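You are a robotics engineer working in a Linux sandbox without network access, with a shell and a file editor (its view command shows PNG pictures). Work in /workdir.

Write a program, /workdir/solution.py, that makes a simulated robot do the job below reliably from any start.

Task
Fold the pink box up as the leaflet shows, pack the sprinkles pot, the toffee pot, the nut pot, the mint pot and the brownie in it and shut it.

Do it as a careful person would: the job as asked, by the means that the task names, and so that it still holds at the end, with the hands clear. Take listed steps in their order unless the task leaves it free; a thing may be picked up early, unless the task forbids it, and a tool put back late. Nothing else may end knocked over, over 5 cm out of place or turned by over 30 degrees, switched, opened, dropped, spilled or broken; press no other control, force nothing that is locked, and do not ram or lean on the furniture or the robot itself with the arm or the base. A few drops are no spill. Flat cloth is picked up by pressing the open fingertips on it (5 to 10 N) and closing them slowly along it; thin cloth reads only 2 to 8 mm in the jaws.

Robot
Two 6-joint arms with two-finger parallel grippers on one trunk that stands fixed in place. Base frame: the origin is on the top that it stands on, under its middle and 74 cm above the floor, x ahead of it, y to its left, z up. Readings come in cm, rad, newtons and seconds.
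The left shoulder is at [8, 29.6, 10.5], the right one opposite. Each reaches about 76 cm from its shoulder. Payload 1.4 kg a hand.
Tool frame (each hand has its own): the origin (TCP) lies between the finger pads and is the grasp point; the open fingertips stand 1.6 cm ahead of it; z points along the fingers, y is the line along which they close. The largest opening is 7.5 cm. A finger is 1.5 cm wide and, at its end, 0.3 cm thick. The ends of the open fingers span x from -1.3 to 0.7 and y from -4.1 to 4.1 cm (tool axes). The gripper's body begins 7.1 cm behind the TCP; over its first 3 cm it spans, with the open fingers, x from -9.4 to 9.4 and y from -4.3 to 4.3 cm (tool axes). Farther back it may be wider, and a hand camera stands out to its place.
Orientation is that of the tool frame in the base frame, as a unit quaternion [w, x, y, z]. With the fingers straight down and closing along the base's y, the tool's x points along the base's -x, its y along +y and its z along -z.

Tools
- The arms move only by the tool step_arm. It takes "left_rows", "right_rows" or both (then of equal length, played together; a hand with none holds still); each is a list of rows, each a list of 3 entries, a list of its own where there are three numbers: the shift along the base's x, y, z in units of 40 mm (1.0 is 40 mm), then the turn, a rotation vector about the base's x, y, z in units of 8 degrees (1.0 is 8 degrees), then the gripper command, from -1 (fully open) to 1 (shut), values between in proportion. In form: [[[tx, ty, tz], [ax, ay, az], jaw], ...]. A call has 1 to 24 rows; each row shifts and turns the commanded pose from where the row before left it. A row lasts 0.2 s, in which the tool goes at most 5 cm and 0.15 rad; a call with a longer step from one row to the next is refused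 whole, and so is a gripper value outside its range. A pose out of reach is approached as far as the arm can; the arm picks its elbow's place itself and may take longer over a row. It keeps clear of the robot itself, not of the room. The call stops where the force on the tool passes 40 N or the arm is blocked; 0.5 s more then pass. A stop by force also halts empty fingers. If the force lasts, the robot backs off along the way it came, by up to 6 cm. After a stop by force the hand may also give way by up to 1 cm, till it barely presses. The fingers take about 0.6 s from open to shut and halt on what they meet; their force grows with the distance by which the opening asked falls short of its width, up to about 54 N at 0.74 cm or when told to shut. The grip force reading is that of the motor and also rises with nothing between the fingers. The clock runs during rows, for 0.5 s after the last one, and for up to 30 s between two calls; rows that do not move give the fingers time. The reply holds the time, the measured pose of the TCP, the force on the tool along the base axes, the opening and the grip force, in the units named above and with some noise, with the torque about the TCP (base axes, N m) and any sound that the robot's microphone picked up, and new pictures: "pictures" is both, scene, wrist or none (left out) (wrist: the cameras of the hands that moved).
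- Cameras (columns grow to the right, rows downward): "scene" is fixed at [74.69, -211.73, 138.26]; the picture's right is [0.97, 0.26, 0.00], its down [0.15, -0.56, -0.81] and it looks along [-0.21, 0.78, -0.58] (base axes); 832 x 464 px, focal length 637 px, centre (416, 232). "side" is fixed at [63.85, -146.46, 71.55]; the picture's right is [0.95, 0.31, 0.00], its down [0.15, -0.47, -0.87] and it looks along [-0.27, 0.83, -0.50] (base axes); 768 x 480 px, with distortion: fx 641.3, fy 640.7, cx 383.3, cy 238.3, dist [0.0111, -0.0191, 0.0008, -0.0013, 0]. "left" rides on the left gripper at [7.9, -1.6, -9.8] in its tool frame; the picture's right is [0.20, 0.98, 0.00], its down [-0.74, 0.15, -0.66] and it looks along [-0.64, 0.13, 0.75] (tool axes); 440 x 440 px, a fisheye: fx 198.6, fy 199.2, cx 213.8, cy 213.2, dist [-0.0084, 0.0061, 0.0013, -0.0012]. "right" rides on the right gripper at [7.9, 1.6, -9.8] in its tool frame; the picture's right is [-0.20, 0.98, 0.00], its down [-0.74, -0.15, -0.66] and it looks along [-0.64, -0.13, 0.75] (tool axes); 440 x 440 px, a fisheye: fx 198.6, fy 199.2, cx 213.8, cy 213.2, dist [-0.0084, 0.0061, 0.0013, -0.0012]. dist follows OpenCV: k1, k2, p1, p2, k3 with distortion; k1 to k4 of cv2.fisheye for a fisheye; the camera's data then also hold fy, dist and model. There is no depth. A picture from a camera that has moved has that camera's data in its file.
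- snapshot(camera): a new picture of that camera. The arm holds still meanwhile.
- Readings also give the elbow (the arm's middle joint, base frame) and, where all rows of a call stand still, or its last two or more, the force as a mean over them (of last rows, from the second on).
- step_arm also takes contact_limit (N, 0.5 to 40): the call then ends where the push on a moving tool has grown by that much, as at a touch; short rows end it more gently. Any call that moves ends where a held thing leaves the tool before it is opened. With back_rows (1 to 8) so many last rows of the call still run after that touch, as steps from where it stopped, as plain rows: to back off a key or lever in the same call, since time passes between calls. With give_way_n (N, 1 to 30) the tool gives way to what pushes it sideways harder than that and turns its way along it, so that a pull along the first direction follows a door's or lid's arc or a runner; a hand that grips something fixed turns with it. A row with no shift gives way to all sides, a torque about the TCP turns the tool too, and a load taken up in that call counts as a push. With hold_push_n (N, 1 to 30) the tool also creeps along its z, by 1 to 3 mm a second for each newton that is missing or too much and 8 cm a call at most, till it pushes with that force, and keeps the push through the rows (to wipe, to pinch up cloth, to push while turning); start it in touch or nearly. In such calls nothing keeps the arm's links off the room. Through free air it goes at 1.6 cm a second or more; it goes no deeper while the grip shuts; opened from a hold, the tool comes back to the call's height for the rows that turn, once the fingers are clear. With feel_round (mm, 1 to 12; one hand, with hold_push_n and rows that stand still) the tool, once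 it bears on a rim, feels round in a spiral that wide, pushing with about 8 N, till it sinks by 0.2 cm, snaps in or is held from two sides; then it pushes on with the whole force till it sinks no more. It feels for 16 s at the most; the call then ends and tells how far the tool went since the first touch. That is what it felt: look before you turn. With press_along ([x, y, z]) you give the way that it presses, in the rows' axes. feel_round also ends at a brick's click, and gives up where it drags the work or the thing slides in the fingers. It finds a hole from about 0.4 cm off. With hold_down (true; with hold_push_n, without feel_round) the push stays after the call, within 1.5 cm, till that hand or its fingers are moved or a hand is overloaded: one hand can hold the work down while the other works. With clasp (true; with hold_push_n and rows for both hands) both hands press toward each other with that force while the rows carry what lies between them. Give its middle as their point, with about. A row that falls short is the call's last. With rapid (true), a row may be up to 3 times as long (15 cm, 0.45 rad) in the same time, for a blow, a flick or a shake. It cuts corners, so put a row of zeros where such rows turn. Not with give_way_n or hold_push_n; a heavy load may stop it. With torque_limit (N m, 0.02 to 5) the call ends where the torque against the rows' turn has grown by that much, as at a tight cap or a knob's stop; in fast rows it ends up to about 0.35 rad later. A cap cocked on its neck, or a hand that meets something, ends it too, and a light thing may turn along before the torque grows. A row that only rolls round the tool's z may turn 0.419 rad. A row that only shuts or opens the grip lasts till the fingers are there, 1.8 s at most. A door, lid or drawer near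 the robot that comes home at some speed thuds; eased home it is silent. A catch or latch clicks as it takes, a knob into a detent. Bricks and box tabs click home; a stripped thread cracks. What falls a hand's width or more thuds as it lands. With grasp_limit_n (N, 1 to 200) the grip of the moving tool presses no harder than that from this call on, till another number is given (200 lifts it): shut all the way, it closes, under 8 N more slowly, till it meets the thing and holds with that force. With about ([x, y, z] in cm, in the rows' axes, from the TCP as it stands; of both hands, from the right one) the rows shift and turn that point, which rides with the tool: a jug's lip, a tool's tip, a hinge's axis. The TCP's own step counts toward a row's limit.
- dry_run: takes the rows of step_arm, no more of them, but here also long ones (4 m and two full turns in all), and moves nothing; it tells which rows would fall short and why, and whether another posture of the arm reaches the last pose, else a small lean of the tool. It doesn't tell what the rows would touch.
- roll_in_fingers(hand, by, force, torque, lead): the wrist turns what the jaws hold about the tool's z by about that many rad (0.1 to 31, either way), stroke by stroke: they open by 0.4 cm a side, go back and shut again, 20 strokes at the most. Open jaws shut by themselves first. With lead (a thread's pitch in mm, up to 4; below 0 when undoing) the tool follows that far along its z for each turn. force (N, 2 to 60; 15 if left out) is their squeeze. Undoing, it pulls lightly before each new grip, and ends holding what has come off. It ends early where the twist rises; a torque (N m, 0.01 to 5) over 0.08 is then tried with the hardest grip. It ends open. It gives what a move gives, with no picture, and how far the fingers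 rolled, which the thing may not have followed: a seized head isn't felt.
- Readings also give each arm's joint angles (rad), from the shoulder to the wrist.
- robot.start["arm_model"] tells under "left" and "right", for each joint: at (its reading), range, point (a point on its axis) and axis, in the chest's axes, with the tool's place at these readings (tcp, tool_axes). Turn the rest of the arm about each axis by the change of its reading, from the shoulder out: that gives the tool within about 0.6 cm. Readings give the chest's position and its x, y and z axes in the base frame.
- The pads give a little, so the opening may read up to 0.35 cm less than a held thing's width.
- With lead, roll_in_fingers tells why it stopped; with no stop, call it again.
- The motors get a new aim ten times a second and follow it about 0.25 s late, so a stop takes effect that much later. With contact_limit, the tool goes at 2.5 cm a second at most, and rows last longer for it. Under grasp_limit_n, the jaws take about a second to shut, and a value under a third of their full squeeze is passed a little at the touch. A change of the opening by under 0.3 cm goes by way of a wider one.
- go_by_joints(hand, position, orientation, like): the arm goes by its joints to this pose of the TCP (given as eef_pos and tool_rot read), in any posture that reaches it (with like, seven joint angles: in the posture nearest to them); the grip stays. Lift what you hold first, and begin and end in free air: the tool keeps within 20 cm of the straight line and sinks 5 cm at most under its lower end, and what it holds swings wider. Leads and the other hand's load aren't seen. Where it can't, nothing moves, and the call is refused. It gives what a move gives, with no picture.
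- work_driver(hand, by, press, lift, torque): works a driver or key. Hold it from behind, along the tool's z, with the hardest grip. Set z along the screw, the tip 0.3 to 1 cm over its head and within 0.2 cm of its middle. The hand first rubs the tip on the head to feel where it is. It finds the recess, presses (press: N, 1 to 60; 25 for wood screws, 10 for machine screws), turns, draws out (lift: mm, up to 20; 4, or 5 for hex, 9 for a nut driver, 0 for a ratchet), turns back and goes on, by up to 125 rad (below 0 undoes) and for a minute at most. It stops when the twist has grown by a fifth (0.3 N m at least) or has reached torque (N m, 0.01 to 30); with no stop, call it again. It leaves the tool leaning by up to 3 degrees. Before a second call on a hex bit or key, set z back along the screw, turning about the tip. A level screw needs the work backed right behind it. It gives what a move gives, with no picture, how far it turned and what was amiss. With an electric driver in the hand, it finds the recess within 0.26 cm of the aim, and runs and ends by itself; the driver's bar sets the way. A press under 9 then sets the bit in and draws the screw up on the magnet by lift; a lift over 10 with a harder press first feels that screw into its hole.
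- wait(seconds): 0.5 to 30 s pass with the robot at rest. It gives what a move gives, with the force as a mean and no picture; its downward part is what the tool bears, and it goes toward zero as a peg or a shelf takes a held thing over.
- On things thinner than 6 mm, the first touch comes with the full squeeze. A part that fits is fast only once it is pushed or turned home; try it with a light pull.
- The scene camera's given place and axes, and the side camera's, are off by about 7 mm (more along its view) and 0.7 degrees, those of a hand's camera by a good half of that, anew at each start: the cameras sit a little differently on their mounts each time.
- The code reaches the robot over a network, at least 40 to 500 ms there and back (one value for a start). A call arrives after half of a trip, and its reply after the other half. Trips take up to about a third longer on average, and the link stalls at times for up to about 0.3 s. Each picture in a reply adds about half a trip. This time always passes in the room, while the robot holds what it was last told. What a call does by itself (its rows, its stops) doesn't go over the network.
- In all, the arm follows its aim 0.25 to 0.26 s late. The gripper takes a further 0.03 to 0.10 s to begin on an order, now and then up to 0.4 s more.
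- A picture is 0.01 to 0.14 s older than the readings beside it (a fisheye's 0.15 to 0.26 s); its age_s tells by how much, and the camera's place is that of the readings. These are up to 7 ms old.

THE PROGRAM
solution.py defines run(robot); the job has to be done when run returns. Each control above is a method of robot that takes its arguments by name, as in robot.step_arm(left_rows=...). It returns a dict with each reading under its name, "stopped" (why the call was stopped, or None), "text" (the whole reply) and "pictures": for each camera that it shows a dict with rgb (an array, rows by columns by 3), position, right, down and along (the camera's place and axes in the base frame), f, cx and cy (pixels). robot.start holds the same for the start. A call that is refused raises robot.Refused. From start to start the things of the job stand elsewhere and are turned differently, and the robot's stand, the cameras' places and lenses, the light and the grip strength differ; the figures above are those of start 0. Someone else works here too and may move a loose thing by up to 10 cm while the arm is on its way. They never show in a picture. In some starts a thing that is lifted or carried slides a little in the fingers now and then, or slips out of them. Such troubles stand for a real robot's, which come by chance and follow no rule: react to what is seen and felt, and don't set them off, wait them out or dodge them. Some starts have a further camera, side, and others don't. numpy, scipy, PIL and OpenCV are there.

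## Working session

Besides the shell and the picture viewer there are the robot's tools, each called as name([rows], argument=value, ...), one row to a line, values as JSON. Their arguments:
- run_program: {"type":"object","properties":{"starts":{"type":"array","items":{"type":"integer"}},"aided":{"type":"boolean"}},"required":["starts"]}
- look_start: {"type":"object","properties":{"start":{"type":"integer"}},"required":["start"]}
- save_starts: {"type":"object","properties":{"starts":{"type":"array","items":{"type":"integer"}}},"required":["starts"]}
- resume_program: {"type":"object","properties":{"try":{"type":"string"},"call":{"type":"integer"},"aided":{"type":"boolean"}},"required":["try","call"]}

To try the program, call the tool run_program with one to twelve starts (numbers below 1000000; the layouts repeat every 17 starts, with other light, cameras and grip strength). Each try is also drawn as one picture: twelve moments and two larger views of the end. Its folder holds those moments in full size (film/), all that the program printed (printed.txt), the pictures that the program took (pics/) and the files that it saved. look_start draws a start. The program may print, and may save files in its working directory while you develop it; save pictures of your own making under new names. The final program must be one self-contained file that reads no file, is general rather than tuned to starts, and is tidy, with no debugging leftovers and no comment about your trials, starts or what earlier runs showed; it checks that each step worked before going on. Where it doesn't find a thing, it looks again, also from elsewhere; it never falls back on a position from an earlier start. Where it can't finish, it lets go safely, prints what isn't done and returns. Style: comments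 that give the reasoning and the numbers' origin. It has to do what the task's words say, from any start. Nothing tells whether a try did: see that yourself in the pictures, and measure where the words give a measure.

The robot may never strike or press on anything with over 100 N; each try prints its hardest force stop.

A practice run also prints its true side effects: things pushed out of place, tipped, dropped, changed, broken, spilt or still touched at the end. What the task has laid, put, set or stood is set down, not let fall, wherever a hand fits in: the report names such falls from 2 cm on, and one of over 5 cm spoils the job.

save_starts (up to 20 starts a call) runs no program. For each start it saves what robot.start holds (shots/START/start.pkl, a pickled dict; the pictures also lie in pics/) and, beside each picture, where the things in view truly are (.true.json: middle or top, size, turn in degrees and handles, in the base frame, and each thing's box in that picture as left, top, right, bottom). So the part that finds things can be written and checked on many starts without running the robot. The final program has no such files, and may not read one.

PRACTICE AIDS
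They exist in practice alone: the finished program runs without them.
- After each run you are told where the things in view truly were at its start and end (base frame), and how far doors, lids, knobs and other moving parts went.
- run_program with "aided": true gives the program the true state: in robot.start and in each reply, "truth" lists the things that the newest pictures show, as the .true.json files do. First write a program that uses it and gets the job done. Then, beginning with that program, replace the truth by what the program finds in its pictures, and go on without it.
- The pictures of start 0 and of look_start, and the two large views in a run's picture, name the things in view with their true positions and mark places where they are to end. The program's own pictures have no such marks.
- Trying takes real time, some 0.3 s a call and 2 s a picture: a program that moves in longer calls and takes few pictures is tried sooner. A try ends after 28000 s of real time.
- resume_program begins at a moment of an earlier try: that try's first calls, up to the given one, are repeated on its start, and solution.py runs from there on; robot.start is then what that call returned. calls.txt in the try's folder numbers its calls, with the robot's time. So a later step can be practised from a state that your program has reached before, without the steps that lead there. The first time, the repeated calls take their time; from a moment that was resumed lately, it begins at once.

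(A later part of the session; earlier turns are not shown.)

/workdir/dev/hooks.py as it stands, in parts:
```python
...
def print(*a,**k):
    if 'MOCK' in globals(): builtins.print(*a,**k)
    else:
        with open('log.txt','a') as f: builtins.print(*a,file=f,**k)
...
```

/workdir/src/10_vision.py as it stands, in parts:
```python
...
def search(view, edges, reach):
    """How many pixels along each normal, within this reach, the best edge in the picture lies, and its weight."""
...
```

```bash
cd /workdir && for d in runs/077_start{48,50,49,51,57,61,64}; do echo "${d#runs/} "; awk '/saved sides/{f=1} f{print} /saved ears/{if(f)exit}' $d/log.txt | grep -B1 -E "peek" | grep -v "^--" | paste - - | python3 -c "
import sys,re
for l in sys.stdin:
    a,b=l.split('\t'); print('   ',re.search(r'box.*?F\[.*?\]',a)[0],b.split('tilt')[1][2:].strip())"; awk '/saved sides/{f=1} f{print} /saved ears/{if(f)exit}' $d/log.txt | grep "fit r" | sed 's/.*A=/A=/; s/T:.*tilt/T:/' | cut -c1-150; done
```

```text
077_start48 
    box[-8.75  4.69  4.07] err[-0.03  0.02 -0.1 ] r[ 0.2 -0.6  0.7] F[-2.  2.  0.] earBL=170 sideL=55
    box[7.76 4.92 4.08] err[-0.7   0.18  0.07] r[-0.   1.2  0. ] F[-2.  2.  0.] earBL=93 earBR=169 sideR=65
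    box[-9.74 -4.51  3.59] err[ 0.25  0.12 -0.02] r[ 0.3 -1.5 -0.3] F[ 3. -3.  3.] earBL=93 earFL=172 sideL=28
    box[ 8.43 -4.45  3.95] err[-0.48 -0.21  0.08] r[-0.8  1.2  1.2] F[-3.  3. -1.] earBR=89 earFR=172 sideR=61
A=1.9 box[ 37.1 -38.7] 45.9 sideL=73~0.6 sideR=74~0.7 | T:0 sideL=73 sideR=74
A=1.8 box[ 37.1 -39. ] 45.8 earBL=94~0.7 sideL=58~0.8 | T:0 earBL=93 sideL=57 sideR=74
A=1.7 box[ 37.2 -39. ] 46.0 earBR=89~0.7 sideR=67~0.8 | T:0 earBL=93 earBR=89 sideL=57 sideR=65
A=1.8 box[ 37.2 -39. ] 46.1 earFL=97~0.4 sideL=53~0.6 | T:0 earFL=95 sideR=65
A=1.8 box[ 37.2 -39.1] 45.9 earFR=95~0.5 sideR=62~0.8 | T:0 earFL=95 earFR=93 sideR=61
077_start50 
    box[-8.82  4.8   3.96] err[ 0.03  0.07 -0.17] r[ 0.  -0.6 -0.9] F[0. 2. 0.] earBL=172 earFL=2 sideL=57
    box[7.73 4.71 4.12] err[-0.47  0.42 -0.18] r[ 1.   0.9 -0.8] F[-1.  1.  0.] earBL=94 earBR=167 sideR=65
    box[-9.6  -4.67  3.52] err[ 0.33 -0.32 -0.32] r[-0.5 -1.5  0.1] F[ 3. -4.  2.] earBL=94 earFL=172 sideL=27
    box[ 9.09 -4.36  3.9 ] err[-0.58  0.06 -0.2 ] r[-0.1  0.8 -0.9] F[-2.  1.  1.] earBR=87 earFR=172 sideR=49
A=1.8 box[ 37.5 -38.8] 45.9 sideL=73~0.6 sideR=75~0.6 | T:0 earFL=2 sideL=74 sideR=75
A=1.8 box[ 37.5 -39. ] 45.7 earBL=94~0.8 sideL=59~0.9 | T:0 earBL=94 sideL=58 sideR=75
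A=1.7 box[ 37.5 -39. ] 45.7 earBR=93~0.8 sideR=66~0.8 | T:0 earBL=94 earBR=88 sideL=58 sideR=64
A=1.7 box[ 37.5 -39.1] 45.9 earFL=95~0.5 sideL=59~1.0 | T:0 earFL=95 earFR=2 sideR=64
A=1.7 box[ 37.4 -39.2] 45.9 earFR=96~0.6 sideR=62~0.8 | T:0 earFL=95 earFR=94 sideL=53
077_start49 
    box[-8.55  4.77  4.03] err[-0.03  0.23 -0.06] r[ 0.4 -0.7  0. ] F[-1.  2. -0.] earBL=172 sideL=62
    box[7.58 4.63 4.14] err[-0.59  0.51  0.02] r[ 0.4  0.7 -0.4] F[-2.  2. -0.] earBL=94 earBR=165 earFR=2 sideR=66
    box[-9.58 -4.51  3.84] err[ 0.49 -0.03  0.04] r[-0.5 -1.4 -0.7] F[2. 1. 1.] earBL=94 earFL=172 sideL=42
    box[ 8.97 -4.48  3.98] err[-0.62  0.26  0.17] r[ 0.1  1.4 -0.3] F[-3.  4.  1.] earBR=87 earFR=172 sideR=50
A=1.7 box[ 37.4 -38.8] 45.7 sideL=76~0.6 sideR=76~0.6 | T:0 earFR=2 sideL=75 sideR=74
A=1.7 box[ 37.5 -39. ] 45.5 earBL=94~0.7 sideL=64~0.8 | T:0 earBL=94 earFR=2 sideL=62 sideR=74
A=1.7 box[ 37.5 -39. ] 45.7 earBR=93~0.7 sideR=67~0.7 | T:0 earBL=94 earBR=87 sideL=62 sideR=66
A=1.8 box[ 37.5 -39.1] 45.7 earFL=97~0.5 sideL=60~0.8 | T:0 earFL=95 earFR=2 sideR=66
A=1.8 box[ 37.4 -39.1] 45.7 earFR=96~0.6 sideR=64~0.9 | T:0 earFL=95 earFR=95 sideL=59
077_start51 
    box[-8.49  4.74  4.01] err[ 0.32  0.06 -0.3 ] r[-0.1 -0.6  0.2] F[ 0.  0. -1.] earBL=172 earFL=2 sideL=63
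    box[7.26 4.64 4.16] err[-0.3   0.34 -0.11] r[0.7 0.7 0. ] F[-1.  3.  0.] earBL=95 earBR=163 sideR=66
    box[-9.28 -4.8   3.98] err[ 0.54 -0.2  -0.12] r[-0.6 -1.1  0.9] F[0. 3. 1.] earBL=95 earFL=172 sideL=49
    box[ 8.95 -4.34  3.81] err[-0.26  0.29 -0.05] r[0.4 1.2 0.3] F[-0. -0.  4.] earBR=89 earFR=172 sideR=47
A=1.8 box[ 37.3 -38.6] 46.1 sideL=76~0.7 sideR=78~0.4 | T:0 earFL=2 sideL=75 sideR=76
A=1.8 box[ 37.3 -38.8] 45.9 earBL=96~0.7 sideL=64~0.9 | T:0 earBL=95 sideL=63 sideR=76
A=1.8 box[ 37.3 -38.7] 46.0 earBR=93~0.7 sideR=69~0.6 | T:0 earBL=95 earBR=89 sideL=63 sideR=66
A=1.8 box[ 37.2 -38.9] 45.6 earFL=95~0.5 sideL=61~0.8 | T:0 earFL=96 sideR=66
A=1.7 box[ 37.2 -39. ] 45.7 earFR=96~0.7 sideR=64~0.9 | T:0 earFL=96 earFR=96 sideL=59
077_start57 
    box[-8.56  5.01  3.88] err[ 0.28 -0.08 -0.07] r[ 0.1 -0.6 -0.1] F[ 1. -0.  0.] earBL=171 sideL=65
    box[8.48 5.09 3.79] err[-0.43  0.06 -0.16] r[0.3 1.7 0.1] F[-1.  0.  2.] earBL=94 earBR=172 sideR=58
    box[-9.39 -4.56  3.83] err[ 0.6  -0.18 -0.02] r[ 0.2 -1.  -0.7] F[ 3. -3.  2.] earBL=94 earFL=172 sideL=45
    box[ 9.26 -4.2   3.76] err[-0.64  0.16  0.07] r[0.9 1.8 0.1] F[-1. -1.  2.] earBR=95 earFR=172 sideR=40
A=1.8 box[ 37.4 -38.8] 45.6 sideL=74~0.6 sideR=77~0.5 | T:0 sideL=74 sideR=74
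A=1.8 box[ 37.6 -39.2] 45.5 earBL=94~0.8 sideL=66~0.9 | T:0 earBL=94 sideL=65 sideR=74
A=1.8 box[ 37.6 -39.2] 45.7 earBR=96~0.7 sideR=63~0.6 | T:0 earBL=94 earBR=95 sideL=65 sideR=58
A=1.8 box[ 37.7 -39.3] 45.9 earFL=99~0.5 sideL=58~0.8 | T:0 earFL=95 sideL=58
A=1.8 box[ 37.7 -39.3] 46.0 earFR=95~0.5 sideR=60~0.9 | T:0 earFL=95 earFR=96 sideL=58
077_start61 
    box[-8.77  4.79  4.05] err[0.16 0.36 0.12] r[-0.2  0.  -0.5] F[ 1.  2. -0.] earBL=172 sideL=62
    box[7.56 4.71 4.15] err[-0.13  0.29  0.2 ] r[-0.   0.9 -0.7] F[-0. -0.  2.] earBL=92 earBR=169 sideR=66
    box[-9.3  -4.51  3.82] err[0.57 0.1  0.02] r[-0.  -0.9  0.3] F[ 2.  2. -1.] earBL=92 earFL=172 sideL=41
    box[ 8.18 -4.13  3.83] err[-0.26  0.05 -0.09] r[-0.2  1.8  0.4] F[ 3. -3.  0.] earBR=90 earFR=172 sideR=64
A=1.9 box[ 37.4 -38.8] 45.4 sideL=74~0.6 sideR=77~0.4 | T:0 sideL=74 sideR=74
A=1.9 box[ 37.5 -39.1] 45.2 earBL=93~0.7 sideL=63~0.9 | T:0 earBL=92 sideL=62 sideR=74
A=1.8 box[ 37.5 -39. ] 45.5 earBR=91~0.6 sideR=69~0.7 | T:0 earBL=92 earBR=90 sideL=62 sideR=66
A=1.9 box[ 37.5 -39.1] 45.4 earFL=96~0.5 sideL=58~0.7 | T:0 earFL=95 sideR=66
A=1.9 box[ 37.6 -39.2] 45.3 earFR=95~0.6 sideR=65~0.9 | T:0 earFL=95 earFR=93 sideR=63
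077_start64 
    box[-8.61  4.74  4.07] err[ 0.14  0.17 -0.01] r[ 0.4 -0.3 -0.7] F[1. 1. 1.] earBL=172 sideL=62
    box[7.58 4.72 4.22] err[-0.39  0.24 -0.03] r[ 0.5  1.  -0.9] F[-3.  2. -0.] earBL=94 earBR=164 sideR=65
    box[-9.38 -4.6   3.73] err[ 0.99 -0.19 -0.17] r[ 0.  -2.3 -1.1] F[ 3. -1.  1.] earBL=94 earFL=172 sideL=44
    box[ 9.07 -4.38  3.95] err[-0.38  0.    0.1 ] r[ 0.5  0.4 -0.7] F[-1. -0.  1.] earBR=88 earFR=172 sideR=48
A=1.8 box[ 37.5 -38.9] 45.6 sideL=76~0.7 sideR=77~0.5 | T:0 sideL=74 sideR=74
A=1.9 box[ 37.6 -39.1] 45.5 earBL=94~0.7 sideL=63~0.9 | T:0 earBL=94 sideL=62 sideR=74
A=1.8 box[ 37.6 -39.1] 45.6 earBR=94~1.0 sideR=69~0.8 | T:0 earBL=94 earBR=88 sideL=62 sideR=65
A=1.8 box[ 37.6 -39.2] 45.7 earFL=98~0.5 sideL=58~0.9 | T:0 earFL=96 sideR=65
A=1.8 box[ 37.6 -39.3] 45.7 earFR=98~0.5 sideR=66~1.0 | T:0 earFL=96 earFR=96 sideL=58
```

```bash
cd /workdir && for s in 48 50; do echo == $s; awk '/saved roll/{f=1} f{print} /saved tray|ABORT/{if(f)exit}' runs/077_start$s/log.txt | cut -c1-210 | grep -v -E "tips|follow" | awk '/bend 8[0-9]/{f=1} f{print}'; done; echo == 51;  awk '/saved roll/{f=1} f{print} /saved tray|ABORT/{if(f)exit}' runs/077_start51/log.txt | cut -c1-170 | grep -v -E "tips|follow" | awk '/bend 8[0-9]/{f=1} f{print}' | head -32
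```

```text
== 48
      bend 86
#315    peek BOX[23.0,-24.8,0.1] 45 tilt0 earBR=88 earFL=125 earFR=91 front=91 inner=22 sideL=83 sideR=92 top=66
#316r roll_front:1329 t=631 box[-0.39 -7.87  8.24] err[ 0.12 -0.46  0.01] r[-1.7  0.  -0.1] F[-0.  1. -0.] o=5.18/5.20 g=0.0  
#317r roll_front:1329 t=632 box[-0.35 -7.55  6.97] err[ 0.16 -0.79  0.44] r[-1.8 -0.6  0.4] F[-3. -4. 15.] o=5.15/5.20 g=0.0  
#318r roll_front:1329 t=634 box[-0.38 -7.87  8.28] err[ 0.13 -0.45  0.05] r[-1.6 -0.  -0.1] F[-1.  1.  0.] o=5.15/5.20 g=0.0  
#319r roll_front:1329 t=635 box[-0.34 -7.49  6.92] err[ 0.16 -0.74  0.39] r[-1.9 -0.7  0.3] F[-2. -4. 14.] o=5.18/5.20 g=0.2  
#320r roll_front:1329 t=636 box[-0.4  -7.84  8.26] err[ 0.11 -0.42  0.03] r[-1.6 -0.1 -0.2] F[-1.  1.  1.] o=5.19/5.20 g=0.1  
#321r roll_front:1329 t=638 box[-0.3  -7.45  6.91] err[ 0.21 -0.69  0.38] r[-1.8 -0.5  0.6] F[-3. -5. 12.] o=5.15/5.20 g=0.0  
      bend 92
#322    peek BOX[23.0,-24.8,0.1] 45 tilt0 earBR=88 earFL=115 earFR=91 front=91 inner=30 sideL=87 sideR=92 top=65
#323r step:1315       t=639 box[-0.31 -7.55  6.18] err[ 0.22 -0.63  0.52] r[-1.8 -0.7 -0. ] F[-2. -3. 14.] o=5.13/5.20 g=0.0  
      bend 101
#324    peek BOX[23.0,-24.8,0.1] 45 tilt0 earBR=88 earFL=114 earFR=91 front=91 inner=41 sideL=92 sideR=92 top=66
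#325l roll_front:1331 t=640 box[-8.19  3.43  4.26] err[ 0.01 -0.43  0.76] r[-1.4 -0.2 -0.4] F[-4.  5.  5.] o=0.23/0.00 g=52.3  
#326l roll_front:1331 t=642 box[-8.29  3.72  3.8 ] err[-0.08 -0.16  0.31] r[-0.7  0.  -0.2] F[-2.  3. -0.] o=2.52/2.50 g=0.2  
#327    peek BOX[23.0,-24.8,0.2] 45 tilt0 earBR=88 earFL=112 earFR=91 front=90 inner=42 sideL=92 sideR=92 top=66
   !! other arm 2.6 row 0 of 1 right roll_front:1333
#328r roll_front:1333 t=643 box[-0.32 -7.18  5.83] err[ 0.22 -0.58  0.55] r[-1.5 -1.   0.4] F[-4. -3. 18.] o=4.45/4.48 g=0.1  
#329    peek BOX[23.1,-24.8,0.2] 45 tilt0 earBR=88 earFL=111 earFR=102 front=91 inner=51 sideL=92 sideR=91 top=60
   !! other arm 2.8 row 0 of 1 right roll_front:1333
#330r roll_front:1333 t=644 box[-0.43 -7.07  5.24] err[ 0.11 -0.19  0.76] r[-0.7 -0.4  0.2] F[-4. -1. 28.] o=4.05/4.03 g=0.1  
#331    peek BOX[23.1,-24.8,0.2] 45 tilt0 earBR=88 earFL=108 earFR=106 front=91 inner=68 sideL=92 sideR=91 top=50
#332r roll_front:1333 t=646 box[-0.32 -7.5   4.46] err[0. 0. 0.] r[0. 0. 0.] F[-1. -0. -0.] o=3.46/3.41 g=2.5 stopped in row 1 (right hand): the force on the tool passed its limit at 40 N (the readings are from
FAILED roll was stopped: stopped in row 1 (right hand): the force on the tool passed its limit at 40 N (the readings are from after the stop); the commanded pose is now the measured one
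#333    peek BOX[23.0,-24.8,0.2] 45 tilt0 earBR=88 earFL=93 earFR=93 front=90 inner=76 sideL=87 sideR=87 top=63
#334l get_clear:1635  t=647 box[-8.46  3.82  3.76] err[-0.16  0.07 -0.03] r[ 0.1  0.1 -0.2] F[ 1. -3.  0.] o=3.83/3.82 g=0.1  
#335l get_clear:1637  t=649 box[-8.17  4.78 13.85] err[ 0.09 -0.5   0.48] r[-1.3 -0.6  0.2] F[-3.  4. -2.] o=3.83/3.82 g=0.0  
#336r get_clear:1635  t=650 box[-0.34 -7.42  4.62] err[-0.03  0.09  0.15] r[ 0.  -0.1 -0.1] F[ 2. -0.  2.] o=4.79/4.76 g=0.1  
#337r get_clear:1637  t=652 box[-1.31 -7.65 14.43] err[ 0.14 -0.23  0.03] r[-0.7 -0.2 -0.3] F[-1.  1. -1.] o=4.79/4.76 g=0.1  
#338l get_clear:1638  t=654 box[-16.63  28.09  18.34] err[-0.23 -0.18  0.4 ] r[-0.5 -0.2 -0.9] F[ 1. -1.  1.] o=7.51/7.50 g=0.0  
ABORT GiveUp('the front wall cannot be rolled over') ['job:1896', 'whole_job:1773', 'front_wall:1724']
== 50
      bend 87
#367    peek BOX[24.4,-25.0,0.1] 46 tilt0 earBR=87 earFL=128 earFR=93 front=91 inner=23 sideL=83 sideR=92 top=65
#368r roll_front:1329 t=718 box[-0.55 -7.78  8.18] err[ 0.51 -0.39 -0.13] r[-0.6 -1.4 -0.6] F[1. 1. 1.] o=5.16/5.20 g=0.1  
#369r roll_front:1329 t=719 box[-0.46 -7.39  7.01] err[ 0.6  -0.67  0.4 ] r[-1.3 -1.9  0.2] F[-2. -4. 17.] o=5.18/5.20 g=0.0  
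#370r roll_front:1329 t=720 box[-0.6  -7.74  8.14] err[ 0.46 -0.35 -0.17] r[-0.7 -1.1 -0.5] F[1. 2. 0.] o=5.22/5.20 g=0.1  
#371r roll_front:1329 t=722 box[-0.55 -7.38  6.93] err[ 0.52 -0.66  0.32] r[-1.1 -1.7  0.2] F[-2. -5. 16.] o=5.17/5.20 g=0.0  
#372r roll_front:1329 t=723 box[-0.7  -7.73  8.2 ] err[ 0.36 -0.34 -0.12] r[-0.6 -1.  -0.7] F[ 0.  1. -0.] o=5.18/5.20 g=0.2  
#373r roll_front:1329 t=725 box[-0.65 -7.3   6.86] err[ 0.42 -0.57  0.25] r[-1.3 -1.3  0.2] F[-1. -3. 14.] o=5.18/5.20 g=0.2  
      bend 93
#374    peek BOX[24.4,-25.1,0.1] 46 tilt0 earBR=87 earFL=117 earFR=93 front=91 inner=31 sideL=87 sideR=92 top=65
#375r step:1315       t=726 box[-0.65 -7.38  6.22] err[ 0.1  -0.34  0.5 ] r[-1.1 -0.2 -0.2] F[-2. -2. 21.] o=5.18/5.20 g=0.0  
      bend 100
#376    peek BOX[24.4,-25.1,0.1] 46 tilt0 earBR=87 earFL=117 earFR=93 front=91 inner=40 sideL=92 sideR=92 top=65
#377l roll_front:1331 t=727 box[-8.34  3.43  4.18] err[-0.01 -0.4   0.68] r[-1.  -0.3 -0.3] F[-5.  8.  4.] o=0.25/0.00 g=53.5  
#378l roll_front:1331 t=728 box[-8.4   3.54  3.8 ] err[-0.06 -0.31  0.31] r[-0.6 -0.1 -0.3] F[-0. -0.  1.] o=2.45/2.50 g=0.0  
#379    peek BOX[24.4,-25.1,0.2] 46 tilt0 earBR=87 earFL=115 earFR=95 front=91 inner=44 sideL=92 sideR=92 top=63
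#380r roll_front:1333 t=730 box[-0.7  -6.84  5.76] err[-0.26  0.03  0.47] r[-0.1  0.3 -0.3] F[-7. -2. 26.] o=4.46/4.48 g=0.0  
#381    peek BOX[24.4,-25.0,0.2] 46 tilt0 earBR=87 earFL=114 earFR=107 front=91 inner=53 sideL=92 sideR=92 top=57
#382r roll_front:1333 t=731 box[-0.63 -6.93  5.93] err[0. 0. 0.] r[0. 0. 0.] F[-3.  1. 19.] o=4.07/4.03 g=0.1 stopped in row 1 (right hand): the force on the tool passed its limit at 45 N (the readings are from
FAILED roll was stopped: stopped in row 1 (right hand): the force on the tool passed its limit at 45 N (the readings are from after the stop); the commanded pose is now the measured one
#383    peek BOX[24.4,-25.0,0.2] 46 tilt0 earBR=87 earFL=111 earFR=110 front=91 inner=65 sideL=92 sideR=92 top=50
   !! other arm 2.9 row 0 of 1 left get_clear:1635
#384l get_clear:1635  t=732 box[-8.57  3.39  3.96] err[-0.17 -0.16  0.17] r[-0.3 -0.1 -0.3] F[-1.  3. -2.] o=3.77/3.75 g=0.0  
#385l get_clear:1637  t=734 box[-8.19  4.19 14.09] err[ 0.16 -0.68  0.53] r[-2.  -1.1  0.3] F[-2.  4. -2.] o=3.77/3.75 g=0.0  
#386r get_clear:1635  t=735 box[-0.56 -6.83  5.66] err[ 0.08  0.09 -0.26] r[ 0.5 -0.   0.1] F[-2.  2.  4.] o=5.38/5.37 g=0.1  
#387r get_clear:1637  t=736 box[-1.63 -6.92 14.96] err[ 0.05 -0.06 -0.48] r[ 0.2 -0.  -0.4] F[ 0.  2. -2.] o=5.38/5.37 g=0.0  
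#388l get_clear:1638  t=739 box[-16.45  28.61  18.11] err[-0.13 -0.26  0.16] r[-0.1  0.2 -1.2] F[ 1. -2.  2.] o=7.52/7.50 g=0.0  
ABORT GiveUp('the front wall cannot be rolled over') ['job:1896', 'whole_job:1773', 'front_wall:1724']
== 51
```

```bash
cd /workdir && for s in 49 51 54 55 57 58 61 64 53; do echo "== $s"; grep -E "refind|FAILED|stock|survey|saved (parked|edges|packed)" runs/077_start$s/log.txt | cut -c1-200 | tail -n 22; done
```

```text
== 49
   survey [pot(70.7,-9.1,-12|0.98), pot(62.1,4.2,-12|0.98), pot(50.9,10.9,-12|0.97), pot(33.1,12.9,-12|0.97), brownie(60.5,15.8,63|0.97)]
   refind pot(33.1,12.9,-12|0.97) [pot(33.2,13.0,-12|0.96), pot(50.4,11.0,-12|0.88)]
   refind pot(68.0,12.0,287|0.97) [pot(62.2,4.7,-12|0.96), pot(67.7,12.1,-12|0.96), brownie(60.6,16.0,63|0.88)]
   refind pot(50.4,11.0,-12|0.97) [pot(50.8,11.0,-12|0.96), pot(61.7,4.6,-12|0.94), brownie(60.1,16.0,62|0.90)]
   refind pot(66.8,19.2,311|0.97) [brownie(60.6,16.2,63|0.96), pot(66.3,19.3,-12|0.96), pot(67.5,12.4,-12|0.96), pot(62.1,4.8,-12|0.87)]
   refind pot(62.1,4.8,-12|0.98) [pot(62.0,4.2,-12|0.96), brownie(60.6,15.6,63|0.94), pot(67.2,11.4,-12|0.91), pot(66.3,18.7,-12|0.83)]
   refind pot(74.0,12.0,-21|0.98) [pot(67.8,12.0,-12|0.96), pot(73.5,12.0,-12|0.96), pot(66.6,18.8,-12|0.95)]
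   refind pot(70.7,-9.1,-12|0.98) [pot(70.6,-9.1,-12|0.96)]
   refind pot(78.8,7.2,23|0.98) [pot(73.9,11.4,-12|0.96), pot(78.2,6.8,-12|0.96), pot(68.2,11.4,-12|0.92)]
   refind brownie(60.6,15.6,63|0.97) [brownie(60.2,16.0,64|0.96), pot(65.8,19.0,-12|0.92), pot(66.5,12.1,-12|0.92), pot(72.6,12.1,-12|0.77)]
   refind brownie(72.8,21.6,74|0.97) [pot(73.3,12.4,-12|0.96), brownie(72.0,21.4,73|0.96), pot(66.7,19.2,-12|0.95), pot(77.8,7.8,-12|0.94)]
=== saved parked at call 106
=== saved edges at call 573
   refind brownie(72.0,21.4,73|0.97) [pot(67.0,19.3,-12|0.96), pot(74.4,12.0,-12|0.94), brownie(78.8,21.4,74|0.93), pot(69.6,10.6,-12|0.91)]
== 51
   refind brownie(74.0,14.4,328|0.85) [brownie(73.3,14.1,147|0.96), pot(78.0,7.5,-12|0.96), pot(66.7,17.0,-12|0.94)]
   refind pot(78.7,-17.3,-12|0.96) [pot(79.0,-17.5,-12|0.96)]
   refind pot(66.8,24.0,-297|0.96) [pot(66.7,23.3,-12|0.96), pot(66.6,17.1,-12|0.94), brownie(73.1,14.4,148|0.91)]
=== saved parked at call 130
=== saved edges at call 580
   refind brownie(73.1,14.4,148|0.85) [brownie(73.8,13.9,147|0.96), pot(67.3,23.3,-12|0.96), pot(67.0,16.8,-12|0.96), pot(78.6,7.0,-12|0.95)]
   refind brownie(79.7,-10.6,-178|0.85) [brownie(79.8,-10.8,3|0.96), pot(78.9,6.8,-12|0.81)]
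   refind pot(78.9,6.8,-12|0.98) [pot(78.5,6.7,-12|0.96), brownie(79.9,-11.0,10|0.91)]
   refind pot(84.0,-6.2,-16|0.98) [brownie(79.8,-11.1,3|0.96), pot(84.0,-6.2,-12|0.96)]
   refind pot(67.0,16.8,-12|0.97) [pot(66.7,16.6,-12|0.95), pot(66.8,22.8,-12|0.94)]
   refind pot(84.4,-14.6,251|0.97) [brownie(79.6,-11.1,3|0.96), pot(84.8,-14.7,-12|0.96), pot(83.8,-6.4,-12|0.94)]
   refind pot(66.8,22.8,-12|0.96) [pot(67.0,23.4,-12|0.96)]
   refind pot(75.3,-6.6,-54|0.96) [brownie(79.9,-11.3,3|0.96), pot(75.6,-6.6,-12|0.94), pot(84.0,-6.4,-12|0.94), pot(84.9,-14.8,-12|0.87)]
   refind pot(6.7,19.2,-12|0.96) [pot(6.9,19.3,-12|0.96)]
   refind pot(75.7,-15.0,273|0.96) [pot(75.5,-6.3,-12|0.96), pot(85.0,-14.5,-12|0.96), pot(75.9,-14.9,-12|0.95), brownie(84.7,-7.1,161|0.92), pot(78.8,-10.6,-12|0.80)]
#667r take_stock:1556 t=1432 box[ 0.21  0.43 11.95] err[ 0.21  0.42 -0.03] r[ 0.7 -0.4  0.3] F[-0. -4.  1.] o=7.45/7.50 g=0.1  
#669r take_stock:1556 t=1438 box[-0.01  0.36 12.05] err[-0.01  0.35  0.06] r[-0.   0.9  1. ] F[ 0.  3. -1.] o=7.45/7.50 g=0.1  
   stock [('pot', array([ 4.18, -3.52]), np.float32(0.98)), ('pot', array([-4.26, -4.17]), np.float32(0.98)), ('pot', array([4.22, 4.97]), np.float32(0.98)), ('pot', array([-4.39,  4.86]), np.float32(
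=== saved packed at call 670
#683r take_stock:1556 t=1473 box[-0.2   0.12 12.17] err[-0.19  0.12  0.17] r[-0.4 -0.3  0.1] F[-2.  2. -1.] o=7.49/7.50 g=0.0  
#686r take_stock:1556 t=1483 box[-0.12  0.25 12.16] err[-0.12  0.25  0.16] r[-0.2  0.2  1.3] F[-1. -0. -1.] o=7.49/7.50 g=0.0  
   stock [('pot', array([-4.28, -4.07]), np.float32(0.98)), ('pot', array([-4.49,  4.97]), np.float32(0.98)), ('pot', array([4.16, 5.13]), np.float32(0.98)), ('pot', array([ 4.15, -3.33]), np.float32(
== 54
   survey [pot(21.7,15.8,-12|0.98), brownie(80.7,-2.1,136|0.95), pot(74.0,2.1,-12|0.95), pot(56.5,16.5,-12|0.92), pot(76.6,14.2,-12|0.89)]
   refind pot(21.7,15.8,-12|0.98) [pot(21.7,15.8,-12|0.96)]
   refind pot(10.4,19.2,-56|0.98) [pot(10.5,19.5,-12|0.96)]
   refind pot(56.5,16.5,-12|0.92) [pot(56.4,16.4,-12|0.95)]
   refind pot(66.8,12.0,336|0.92) [pot(73.8,2.6,-12|0.96), pot(66.7,12.2,-12|0.96), pot(76.5,14.4,-12|0.95)]
   refind pot(73.8,2.6,-12|0.95) [pot(73.9,2.4,-12|0.96), brownie(80.7,-1.9,136|0.94), pot(76.5,14.3,-12|0.91), pot(66.7,12.2,-12|0.80)]
   refind pot(78.8,7.2,-19|0.95) [pot(78.1,7.2,-12|0.96), brownie(80.9,-1.8,136|0.96), pot(76.6,14.2,-12|0.95)]
   refind brownie(80.9,-1.8,136|0.95) [brownie(81.1,-2.1,135|0.96), pot(78.3,6.9,-12|0.95)]
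   refind brownie(69.2,19.2,-175|0.95) [pot(76.5,14.6,-12|0.95), pot(66.7,12.3,-12|0.95), pot(68.5,18.4,-12|0.94)]
FAILED move_thing was stopped: a brownie has not got to its place
   survey [pot(10.0,19.6,-12|0.97), pot(78.2,6.9,-12|0.93), pot(66.7,12.0,-12|0.90), pot(76.6,14.1,-12|0.89), brownie(68.7,18.2,6|0.82)]
=== saved parked at call 103
=== saved edges at call 533
   refind brownie(68.7,18.2,6|0.82) [pot(68.2,10.5,-12|0.96), pot(76.5,14.7,-12|0.96), pot(68.6,18.7,-12|0.95), brownie(69.7,32.1,119|0.76)]
== 55
   survey [pot(64.7,-5.5,-12|0.98), pot(65.8,-13.7,-12|0.98), pot(66.7,2.8,-12|0.98), brownie(54.7,16.8,59|0.96), pot(10.9,13.4,-12|0.91)]
   refind pot(10.9,13.4,-12|0.91) [pot(10.8,13.3,-12|0.96)]
   refind pot(66.8,12.0,267|0.91) [pot(66.8,12.0,-12|0.96), pot(66.7,3.2,-12|0.96), brownie(54.8,17.1,58|0.94)]
   refind pot(65.8,-13.7,-12|0.98) [pot(64.7,-5.6,-12|0.96), pot(65.8,-13.7,-12|0.96), pot(66.7,2.7,-12|0.92)]
   refind pot(74.0,12.0,4|0.98) [pot(73.7,11.9,-12|0.96), pot(66.9,11.8,-12|0.95), pot(67.0,2.7,-12|0.89)]
   refind pot(64.7,-5.6,-12|0.98) [pot(64.7,-5.6,-12|0.96), pot(66.8,2.8,-12|0.95), pot(66.7,11.4,-12|0.87)]
   refind pot(66.8,18.0,-318|0.98) [pot(66.8,12.1,-12|0.96), pot(66.6,17.7,-12|0.96), pot(73.8,12.3,-12|0.96), brownie(54.9,17.2,58|0.95)]
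   refind brownie(54.9,17.2,58|0.96) [brownie(54.7,16.9,58|0.96), pot(66.1,11.7,-12|0.80), pot(66.0,17.3,-12|0.80)]
   refind brownie(69.2,24.0,88|0.96) [brownie(68.9,23.9,89|0.96), pot(66.4,17.9,-12|0.96), pot(73.5,12.5,-12|0.95)]
   refind pot(66.8,2.8,-12|0.98) [pot(66.7,2.9,-12|0.96), pot(66.6,11.6,-12|0.95), pot(66.4,17.3,-12|0.89), pot(72.9,11.2,-12|0.86)]
   refind pot(78.8,7.2,-343|0.98) [pot(74.0,11.8,-12|0.96), pot(78.9,6.7,-12|0.96), pot(67.3,11.4,-12|0.94)]
=== saved parked at call 112
=== saved edges at call 511
   refind brownie(68.9,23.9,89|0.96) [pot(66.5,17.4,-12|0.96), brownie(69.1,23.4,89|0.96), pot(73.6,12.0,-12|0.95), pot(68.2,10.8,-12|0.79)]
   refind brownie(79.7,-10.0,-268|0.96) [brownie(79.8,-9.9,92|0.96), pot(78.9,7.2,-12|0.75)]
   refind pot(78.9,7.2,-12|0.98) [pot(78.4,6.3,-12|0.96), pot(73.6,11.2,-12|0.96), brownie(69.7,9.9,41|0.84)]
   refind pot(84.0,-5.6,-15|0.98) [brownie(79.6,-10.1,92|0.96), pot(84.2,-5.6,-12|0.96)]
   refind pot(73.6,11.2,-12|0.98) [pot(73.4,11.8,-12|0.96), pot(68.2,10.3,-12|0.95), pot(66.4,17.1,-12|0.94), brownie(67.0,-0.3,-5|0.84)]
   refind pot(84.4,-14.0,-80|0.98) [brownie(79.6,-10.5,92|0.96), pot(84.2,-13.8,-12|0.96), pot(84.2,-5.9,-12|0.95)]
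   refind pot(68.2,10.3,-12|0.91) [pot(68.5,10.3,-12|0.96), pot(66.8,17.2,-12|0.94)]
   refind pot(75.3,-6.0,288|0.91) [brownie(79.7,-10.3,92|0.96), pot(75.0,-6.2,-12|0.95), pot(84.1,-5.8,-12|0.95), pot(84.0,-13.8,-12|0.92), pot(83.4,1.8,-12|0.72)]
== 57
   survey [pot(15.2,16.9,-12|0.97), brownie(70.3,-4.6,48|0.95), pot(67.8,16.5,-12|0.92), pot(81.2,-1.2,-12|0.91), pot(76.6,18.2,-12|0.83)]
   refind pot(15.2,16.9,-12|0.97) [pot(15.3,16.9,-12|0.96)]
   refind pot(12.8,19.2,-9|0.97) [pot(12.7,19.2,-12|0.96), brownie(5.3,25.8,13|0.75)]
   refind brownie(70.3,-4.6,48|0.95) [brownie(70.3,-4.7,49|0.96), pot(81.2,-1.3,-12|0.85)]
   refind brownie(78.8,7.2,69|0.95) [brownie(78.3,7.2,70|0.96), pot(81.7,-0.9,-12|0.96), pot(77.1,18.3,-12|0.95)]
   refind pot(81.7,-0.9,-12|0.91) [pot(81.8,-1.1,-12|0.96), brownie(78.3,7.2,70|0.94)]
   refind pot(72.8,12.0,-56|0.91) [pot(68.3,16.8,-12|0.96), pot(72.2,12.3,-12|0.96), pot(77.0,18.6,-12|0.95), brownie(78.0,7.6,70|0.94)]
=== saved parked at call 78
=== saved edges at call 503
   refind brownie(78.0,7.6,70|0.95) [pot(72.3,11.9,-12|0.96), brownie(78.3,7.0,69|0.96), pot(77.1,18.1,-12|0.95), pot(68.3,16.4,-12|0.94)]
   refind brownie(79.4,-9.6,-268|0.95) [brownie(79.8,-9.5,91|0.94)]
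   refind pot(72.3,11.9,-12|0.91) [pot(68.4,16.8,-12|0.96), pot(72.3,12.2,-12|0.96), pot(77.2,18.6,-12|0.95), brownie(67.2,1.3,-8|0.84)]
   refind pot(83.8,-5.2,47|0.91) [pot(83.7,-5.2,-12|0.96), brownie(79.5,-9.5,91|0.96)]
   refind pot(77.2,18.6,-12|0.83) [pot(77.0,18.4,-12|0.95), pot(68.3,16.7,-12|0.95)]
   refind pot(84.1,-13.6,-93|0.83) [brownie(79.6,-10.1,91|0.96), pot(84.2,-13.7,-12|0.96), pot(83.9,-5.7,-12|0.96), pot(75.6,-12.1,-12|0.77)]
== 58
   survey [pot(69.2,-6.5,-12|0.98), pot(67.9,-15.8,-12|0.98), pot(8.0,11.3,-12|0.96), pot(77.1,-12.3,-12|0.96), brownie(77.1,7.8,132|0.94)]
   refind pot(8.0,11.3,-12|0.96) [pot(8.1,11.4,-12|0.96)]
   refind pot(14.0,19.2,-26|0.96) [pot(13.9,19.3,-12|0.96), brownie(5.6,28.3,124|0.81)]
   refind pot(67.9,-15.8,-12|0.98) [pot(68.0,-15.9,-12|0.96), pot(69.3,-6.6,-12|0.96), pot(77.3,-12.5,-12|0.91)]
   refind pot(66.8,12.0,22|0.98) [pot(66.5,11.9,-12|0.96), brownie(76.7,8.1,133|0.94)]
   refind pot(69.3,-6.6,-12|0.98) [pot(69.2,-6.4,-12|0.96), pot(77.1,-12.2,-12|0.89)]
   refind pot(66.8,19.2,-294|0.98) [pot(67.0,18.6,-12|0.96), pot(66.6,12.0,-12|0.95)]
   refind pot(77.1,-12.2,-12|0.96) [pot(77.3,-12.4,-12|0.96)]
   refind pot(72.8,14.4,-3|0.96) [pot(67.0,18.8,-12|0.96), pot(66.6,12.1,-12|0.96), pot(71.7,14.3,-12|0.96), brownie(76.7,8.3,133|0.96)]
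   refind brownie(76.7,8.3,133|0.94) [brownie(77.0,8.1,132|0.96), pot(72.0,14.2,-12|0.96), pot(66.7,12.0,-12|0.91)]
   refind brownie(78.8,7.2,159|0.94) [brownie(78.3,7.1,161|0.96), pot(72.2,13.8,-12|0.96)]
=== saved parked at call 106
=== saved edges at call 526
   refind brownie(78.3,7.1,161|0.94) [brownie(78.6,6.9,161|0.96), pot(72.4,13.8,-12|0.95), pot(68.7,10.0,-12|0.91)]
   refind brownie(79.6,-10.9,-177|0.94) [brownie(79.7,-10.9,3|0.96)]
   refind pot(72.4,13.8,-12|0.96) [pot(67.3,18.7,-12|0.96), pot(68.6,10.2,-12|0.96), pot(72.4,14.1,-12|0.95)]
== 61
   refind pot(78.8,7.2,-2|0.97) [pot(79.8,7.3,-12|0.96), brownie(71.0,14.3,97|0.95)]
   refind pot(88.1,-4.8,-12|0.74) [pot(90.0,-4.9,-12|0.93)]
   refind pot(90.0,-4.9,-12|0.74) [pot(89.5,-5.2,-12|0.94)]
   refind pot(78.8,14.4,-2|0.74) [pot(79.1,7.6,-12|0.96), pot(78.1,14.4,-12|0.95), brownie(70.6,14.3,98|0.94)]
=== saved parked at call 97
=== saved edges at call 553
   refind brownie(70.6,14.3,98|0.86) [pot(79.6,7.6,-12|0.95), brownie(70.8,14.7,97|0.95), pot(78.6,14.7,-12|0.94)]
   refind brownie(80.2,-13.7,364|0.86) [brownie(79.8,-13.7,4|0.96)]
   refind pot(79.6,7.6,-12|0.97) [pot(79.6,7.2,-12|0.95), pot(78.5,14.3,-12|0.93)]
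FAILED move_thing was stopped: a pot has not got to its place
#599r take_stock:1556 t=1202 box[ 0.48 -0.01 11.68] err[ 0.48 -0.04 -0.3 ] r[ 0.1 -1.  -0.9] F[ 1. -6.  2.] o=7.51/7.50 g=0.1  
#601r take_stock:1556 t=1208 box[-0.03  0.26 11.77] err[-0.03  0.24 -0.21] r[ 1.   0.3 -0. ] F[ 0. -6.  1.] o=7.51/7.50 g=0.0  
   stock [('brownie', array([0.45, 1.24]), np.float32(0.95))]
   survey [pot(12.8,19.2,-12|0.97), pot(5.3,19.4,-12|0.96), brownie(79.6,-13.2,3|0.94), pot(78.6,7.0,-12|0.89), pot(78.2,14.2,-12|0.83)]
   refind pot(78.6,7.0,-12|0.89) [pot(78.6,6.7,-12|0.95), pot(78.2,13.7,-12|0.93)]
FAILED move_thing was stopped: a pot has not got to its place
#637r take_stock:1556 t=1271 box[ 0.23 -0.21 12.48] err[ 0.23 -0.24  0.51] r[-0.8 -1.3 -0.8] F[-1.  3. -1.] o=7.51/7.50 g=0.0  
#639r take_stock:1556 t=1277 box[ 0.07  0.21 11.67] err[ 0.06  0.19 -0.3 ] r[ 1.1  0.5 -0.2] F[-0.  0. -0.] o=7.51/7.50 g=0.1  
   stock [('brownie', array([0.34, 1.34]), np.float32(0.96))]
   survey [pot(12.9,19.2,-12|0.97), brownie(79.6,-13.2,4|0.97), pot(5.4,19.4,-12|0.95), pot(78.2,6.7,-12|0.89), pot(78.2,14.2,-12|0.83)]
   refind pot(78.2,6.7,-12|0.89) [pot(78.0,6.5,-12|0.95), pot(78.1,13.6,-12|0.93)]
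   refind pot(84.3,-9.0,-368|0.89) [pot(85.0,-8.5,-12|0.96), brownie(79.4,-13.3,3|0.95), pot(86.8,-23.3,-12|0.80)]
== 64
   survey [pot(39.3,14.1,-12|0.97), pot(9.6,5.4,-12|0.96), pot(80.2,-9.8,-12|0.94), brownie(72.4,0.0,163|0.93), pot(76.8,14.1,-12|0.86)]
   refind pot(9.6,5.4,-12|0.96) [pot(9.0,5.0,-12|0.96)]
   refind pot(9.2,19.2,-155|0.96) [pot(9.3,19.0,-12|0.96)]
   refind pot(39.3,14.1,-12|0.97) [pot(39.3,14.2,-12|0.96)]
   refind pot(66.8,12.0,317|0.97) [brownie(72.4,0.5,163|0.96), pot(66.5,11.8,-12|0.96), pot(76.8,14.5,-12|0.94)]
   refind brownie(72.4,0.5,163|0.93) [pot(66.5,11.6,-12|0.95), brownie(72.6,0.1,162|0.95), pot(80.6,-9.7,-12|0.92), pot(76.9,14.1,-12|0.83)]
   refind brownie(66.8,19.2,-164|0.93) [pot(66.5,11.8,-12|0.96), pot(76.8,14.5,-12|0.95), brownie(66.5,18.7,17|0.95)]
   refind pot(80.6,-9.7,-12|0.94) [pot(80.8,-9.9,-12|0.96)]
   refind pot(78.8,7.2,-5|0.94) [pot(78.1,7.2,-12|0.96), pot(77.1,14.2,-12|0.96)]
=== saved parked at call 92
=== saved edges at call 515
   refind brownie(66.5,18.7,17|0.93) [pot(67.2,11.4,-12|0.96), brownie(66.4,18.9,17|0.95), pot(76.9,14.7,-12|0.95)]
   refind brownie(79.4,-10.5,1|0.93) [brownie(79.6,-10.7,-0|0.96), pot(78.3,6.9,-12|0.87)]
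   refind pot(78.3,6.9,-12|0.94) [pot(77.9,6.9,-12|0.96), pot(76.9,13.9,-12|0.95), brownie(68.2,11.1,44|0.94)]
   refind pot(83.8,-6.2,4|0.94) [pot(84.6,-5.9,-12|0.96), brownie(79.6,-11.0,1|0.96), pot(76.9,-7.3,-12|0.76)]
== 53
   survey [pot(71.0,-2.9,-12|0.98), brownie(70.9,4.1,122|0.98), pot(10.8,20.6,-12|0.97), pot(61.3,-13.5,-12|0.96), pot(84.1,2.9,-12|0.92)]
   refind pot(61.3,-13.5,-12|0.96) [pot(61.3,-13.6,-12|0.96)]
   refind pot(66.8,12.0,8|0.96) [brownie(70.8,4.5,122|0.96), pot(66.7,12.1,-12|0.96), pot(70.9,-2.4,-12|0.96)]
   refind pot(70.9,-2.4,-12|0.98) [pot(71.0,-2.9,-12|0.96), brownie(71.0,4.1,122|0.95), pot(66.8,11.8,-12|0.84)]
   refind pot(74.0,12.0,322|0.98) [brownie(71.1,4.3,122|0.96), pot(73.6,11.7,-12|0.96), pot(67.1,11.9,-12|0.95), pot(84.1,3.4,-12|0.94), pot(65.6,5.0,-12|0.73)]
```

```bash
cd /workdir && awk '/saved edges/{f=1} f{print}' runs/077_start61/log.txt | cut -c1-200 | sed -n 20,62p; for s in 49 54 55 58; do grep -h "!! thing" runs/077_start$s/log.txt | sort | uniq -c | sort -k1nr | head -4; done
```

```text
#573r move_thing:1475 t=1158 box[-0.06  0.98  2.49] err[0.15 0.19 0.25] r[ 0.2 -0.  -0.9] F[ 1. -1.  0.] o=5.99/6.00 g=0.0  
#574r move_thing:1476 t=1161 box[0.04 0.59 9.79] err[ 0.25 -0.17  0.4 ] r[-0.7 -0.4 -0.9] F[ 1.  5. -1.] o=7.49/7.50 g=0.0  
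   refind brownie(80.2,-13.7,364|0.86) [brownie(79.8,-13.7,4|0.96)]
   room 0.84 0.39 45
#576r move_thing:1458 t=1170 box[20.85  0.6   8.18] err[-0.19  0.46 -0.49] r[ 2.1  0.4 -1.3] F[ 1. -6.  1.] o=7.49/7.50 g=0.2  
   refind pot(79.6,7.6,-12|0.97) [pot(79.6,7.2,-12|0.95), pot(78.5,14.3,-12|0.93)]
   room 0.81 0.39 45
#578r move_thing:1464 t=1173 box[20.71  0.08  5.93] err[-0.17  0.45  0.36] r[ 1.1  0.2 -1. ] F[ 1. -0.  2.] o=6.83/6.80 g=0.0  
#579r move_thing:1465 t=1174 box[20.8  -0.19  5.62] err[-0.07  0.18  0.45] r[ 0.7  0.  -1. ] F[0. 1. 1.] o=6.83/6.80 g=0.0  
#580r move_thing:1465 t=1175 box[20.87 -0.23  4.01] err[-0.07  0.32  0.29] r[ 1.5  0.  -1.4] F[-0.  0.  1.] o=6.83/6.80 g=0.0  
#581r move_thing:1465 t=1176 box[20.91 -0.49  3.42] err[-0.04  0.2   0.44] r[ 1.2  0.  -1.3] F[0. 0. 2.] o=6.83/6.80 g=0.0  
#582r move_thing:1465 t=1177 box[20.93 -0.35  2.38] err[0.02 0.21 0.46] r[ 1.1  0.1 -1.1] F[0. 1. 2.] o=6.83/6.80 g=0.0  
#583r grip:629        t=1178 box[20.97 -0.37  2.14] err[0.07 0.16 0.24] r[ 0.7 -0.  -1.1] F[-0.  2.  1.] o=5.29/0.00 g=0.2  
#585r move_thing:1472 t=1182 box[ 3.98 -2.96 10.55] err[ 0.02  0.46 -0.53] r[ 2.  -0.  -1.5] F[-0. -6.  1.] o=4.54/0.00 g=13.6  
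#586r move_thing:1473 t=1183 box[ 3.91 -3.71  9.98] err[-0.05 -0.29  0.27] r[-0.6 -0.1 -1.1] F[-1.  5. -2.] o=4.54/0.00 g=13.4  
#587r move_thing:1473 t=1185 box[ 3.96 -2.42  4.18] err[-0.05  0.7  -0.16] r[ 2.3  0.  -1.3] F[-1. -5.  4.] o=4.54/0.00 g=13.3  
#588r move_thing:1473 t=1186 box[ 3.85 -2.79  3.97] err[-0.15  1.32  0.5 ] r[ 3.8 -0.  -2.5] F[-1. -1. 16.] o=4.54/0.00 g=13.8  
#589r move_thing:1472 t=1189 box[20.92  0.54 10.31] err[ 0.25  0.34 -0.37] r[1.3 0.1 0.4] F[ 1. -1. -0.] o=4.54/0.00 g=13.5  
#590r move_thing:1473 t=1190 box[20.79  0.64  8.88] err[ 0.12  0.45 -0.53] r[1.8 0.3 0.1] F[ 1. -5.  1.] o=4.54/0.00 g=13.1  
#591r move_thing:1473 t=1191 box[20.7   0.17  4.71] err[ 0.16  0.42 -0.13] r[1.5 0.1 0.1] F[ 1. -3.  1.] o=4.54/0.00 g=13.3  
#592r move_thing:1473 t=1192 box[20.68  0.05  3.49] err[0.18 0.27 0.36] r[ 0.9 -0.2  0. ] F[-0.  2.  0.] o=4.54/0.00 g=13.4  
#593r move_thing:1473 t=1193 box[20.67  0.27  2.11] err[0.18 0.35 0.37] r[ 0.8 -0.4  0.1] F[0. 1. 1.] o=4.54/0.00 g=13.7  
#594r move_thing:1475 t=1194 box[20.72  0.11  2.06] err[0.24 0.15 0.36] r[ 0.5 -0.5  0.1] F[-1.  4.  0.] o=5.64/5.60 g=0.0  
#595r move_thing:1476 t=1196 box[20.82 -0.16  8.81] err[ 0.32 -0.08 -0.  ] r[ 0.2 -0.5 -0. ] F[ 1. -3. -1.] o=7.51/7.50 g=0.0  
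FAILED move_thing was stopped: a pot has not got to its place
#596    peek BOX[49.6,-66.2,0.2] 50 tilt0 back=13 earBR=89 earFR=90 front=90 inner=99 sideR=89 top=80
#597r get_clear:1635  t=1197 box[21.07 -0.25  9.27] err[ 0.26 -0.12  0.5 ] r[-0.4 -0.3 -0.1] F[-2.  5. -2.] o=7.51/7.50 g=0.1  
#598r get_clear:1637  t=1199 box[19.89  0.76 19.  ] err[ 0.21 -0.67  0.67] r[-1.4 -0.5 -0.8] F[-1.  4. -2.] o=7.51/7.50 g=0.1  
#599r take_stock:1556 t=1202 box[ 0.48 -0.01 11.68] err[ 0.48 -0.04 -0.3 ] r[ 0.1 -1.  -0.9] F[ 1. -6.  2.] o=7.51/7.50 g=0.1  
#601r take_stock:1556 t=1208 box[-0.03  0.26 11.77] err[-0.03  0.24 -0.21] r[ 1.   0.3 -0. ] F[ 0. -6.  1.] o=7.51/7.50 g=0.0  
#602    fit r 54/58+59/181 43/52+136/234 A=1.6 box[ 47.6 -66.9] 49.1  | T: BOX[49.6,-66.2,0.2] 50 tilt0 earBL=92 earBR=89 earFL=90 earFR=90 front=90 inner=99 sideL=92 sideR=89 top=80
   stock [('brownie', array([0.45, 1.24]), np.float32(0.95))]
#603r overhead:854    t=1212 box[ 1.62 13.73 13.95] err[ 0.3   0.12 -0.03] r[ 1.  -0.8 -1.2] F[ 0. -4.  2.] o=7.51/7.50 g=0.1  
#605r overhead:854    t=1215 box[16.09 14.67 14.17] err[-0.26  0.17  0.19] r[ 0.7 -0.2 -1.1] F[-1.  2. -1.] o=7.51/7.50 g=0.0  
#607r overhead:854    t=1218 box[23.43 27.44 14.2 ] err[ 0.19 -0.15  0.22] r[ 0.1 -0.6 -1. ] F[-0.  0. -2.] o=7.51/7.50 g=0.0  
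#609r overhead:854    t=1221 box[26.68 46.66 14.24] err[ 0.54 -0.1   0.26] r[ 0.3 -0.6 -1.1] F[ 1. -0.  1.] o=7.51/7.50 g=0.0  
#611r overhead:854    t=1225 box[29.35 66.49 14.19] err[-0.23 -0.14  0.21] r[ 0.4  0.6 -1. ] F[ 0. -1.  0.] o=7.51/7.50 g=0.0  
   survey [pot(12.8,19.2,-12|0.97), pot(5.3,19.4,-12|0.96), brownie(79.6,-13.2,3|0.94), pot(78.6,7.0,-12|0.89), pot(78.2,14.2,-12|0.83)]
   room 0.9 0.41 45
#614r move_thing:1458 t=1240 box[20.41  1.6   8.98] err[-0.12  0.42  0.31] r[ 1.5  0.4 -1.1] F[-1. -0.  1.] o=7.51/7.50 g=0.0  
   refind pot(78.6,7.0,-12|0.89) [pot(78.6,6.7,-12|0.95), pot(78.2,13.7,-12|0.93)]
   room 0.84 0.41 45
#616r move_thing:1464 t=1243 box[20.37  0.79  5.81] err[-0.08  0.2   0.25] r[ 1.3  0.2 -0.9] F[-0.  0.  1.] o=6.82/6.80 g=0.0  
      1    !! thing -1.3 right fold_ear:1232
      1    !! thing -1.2 right fold_ear:1232
      1    !! thing -0.6 right fold_ear:1232
      1    !! thing -1.2 right fold_ear:1232
```

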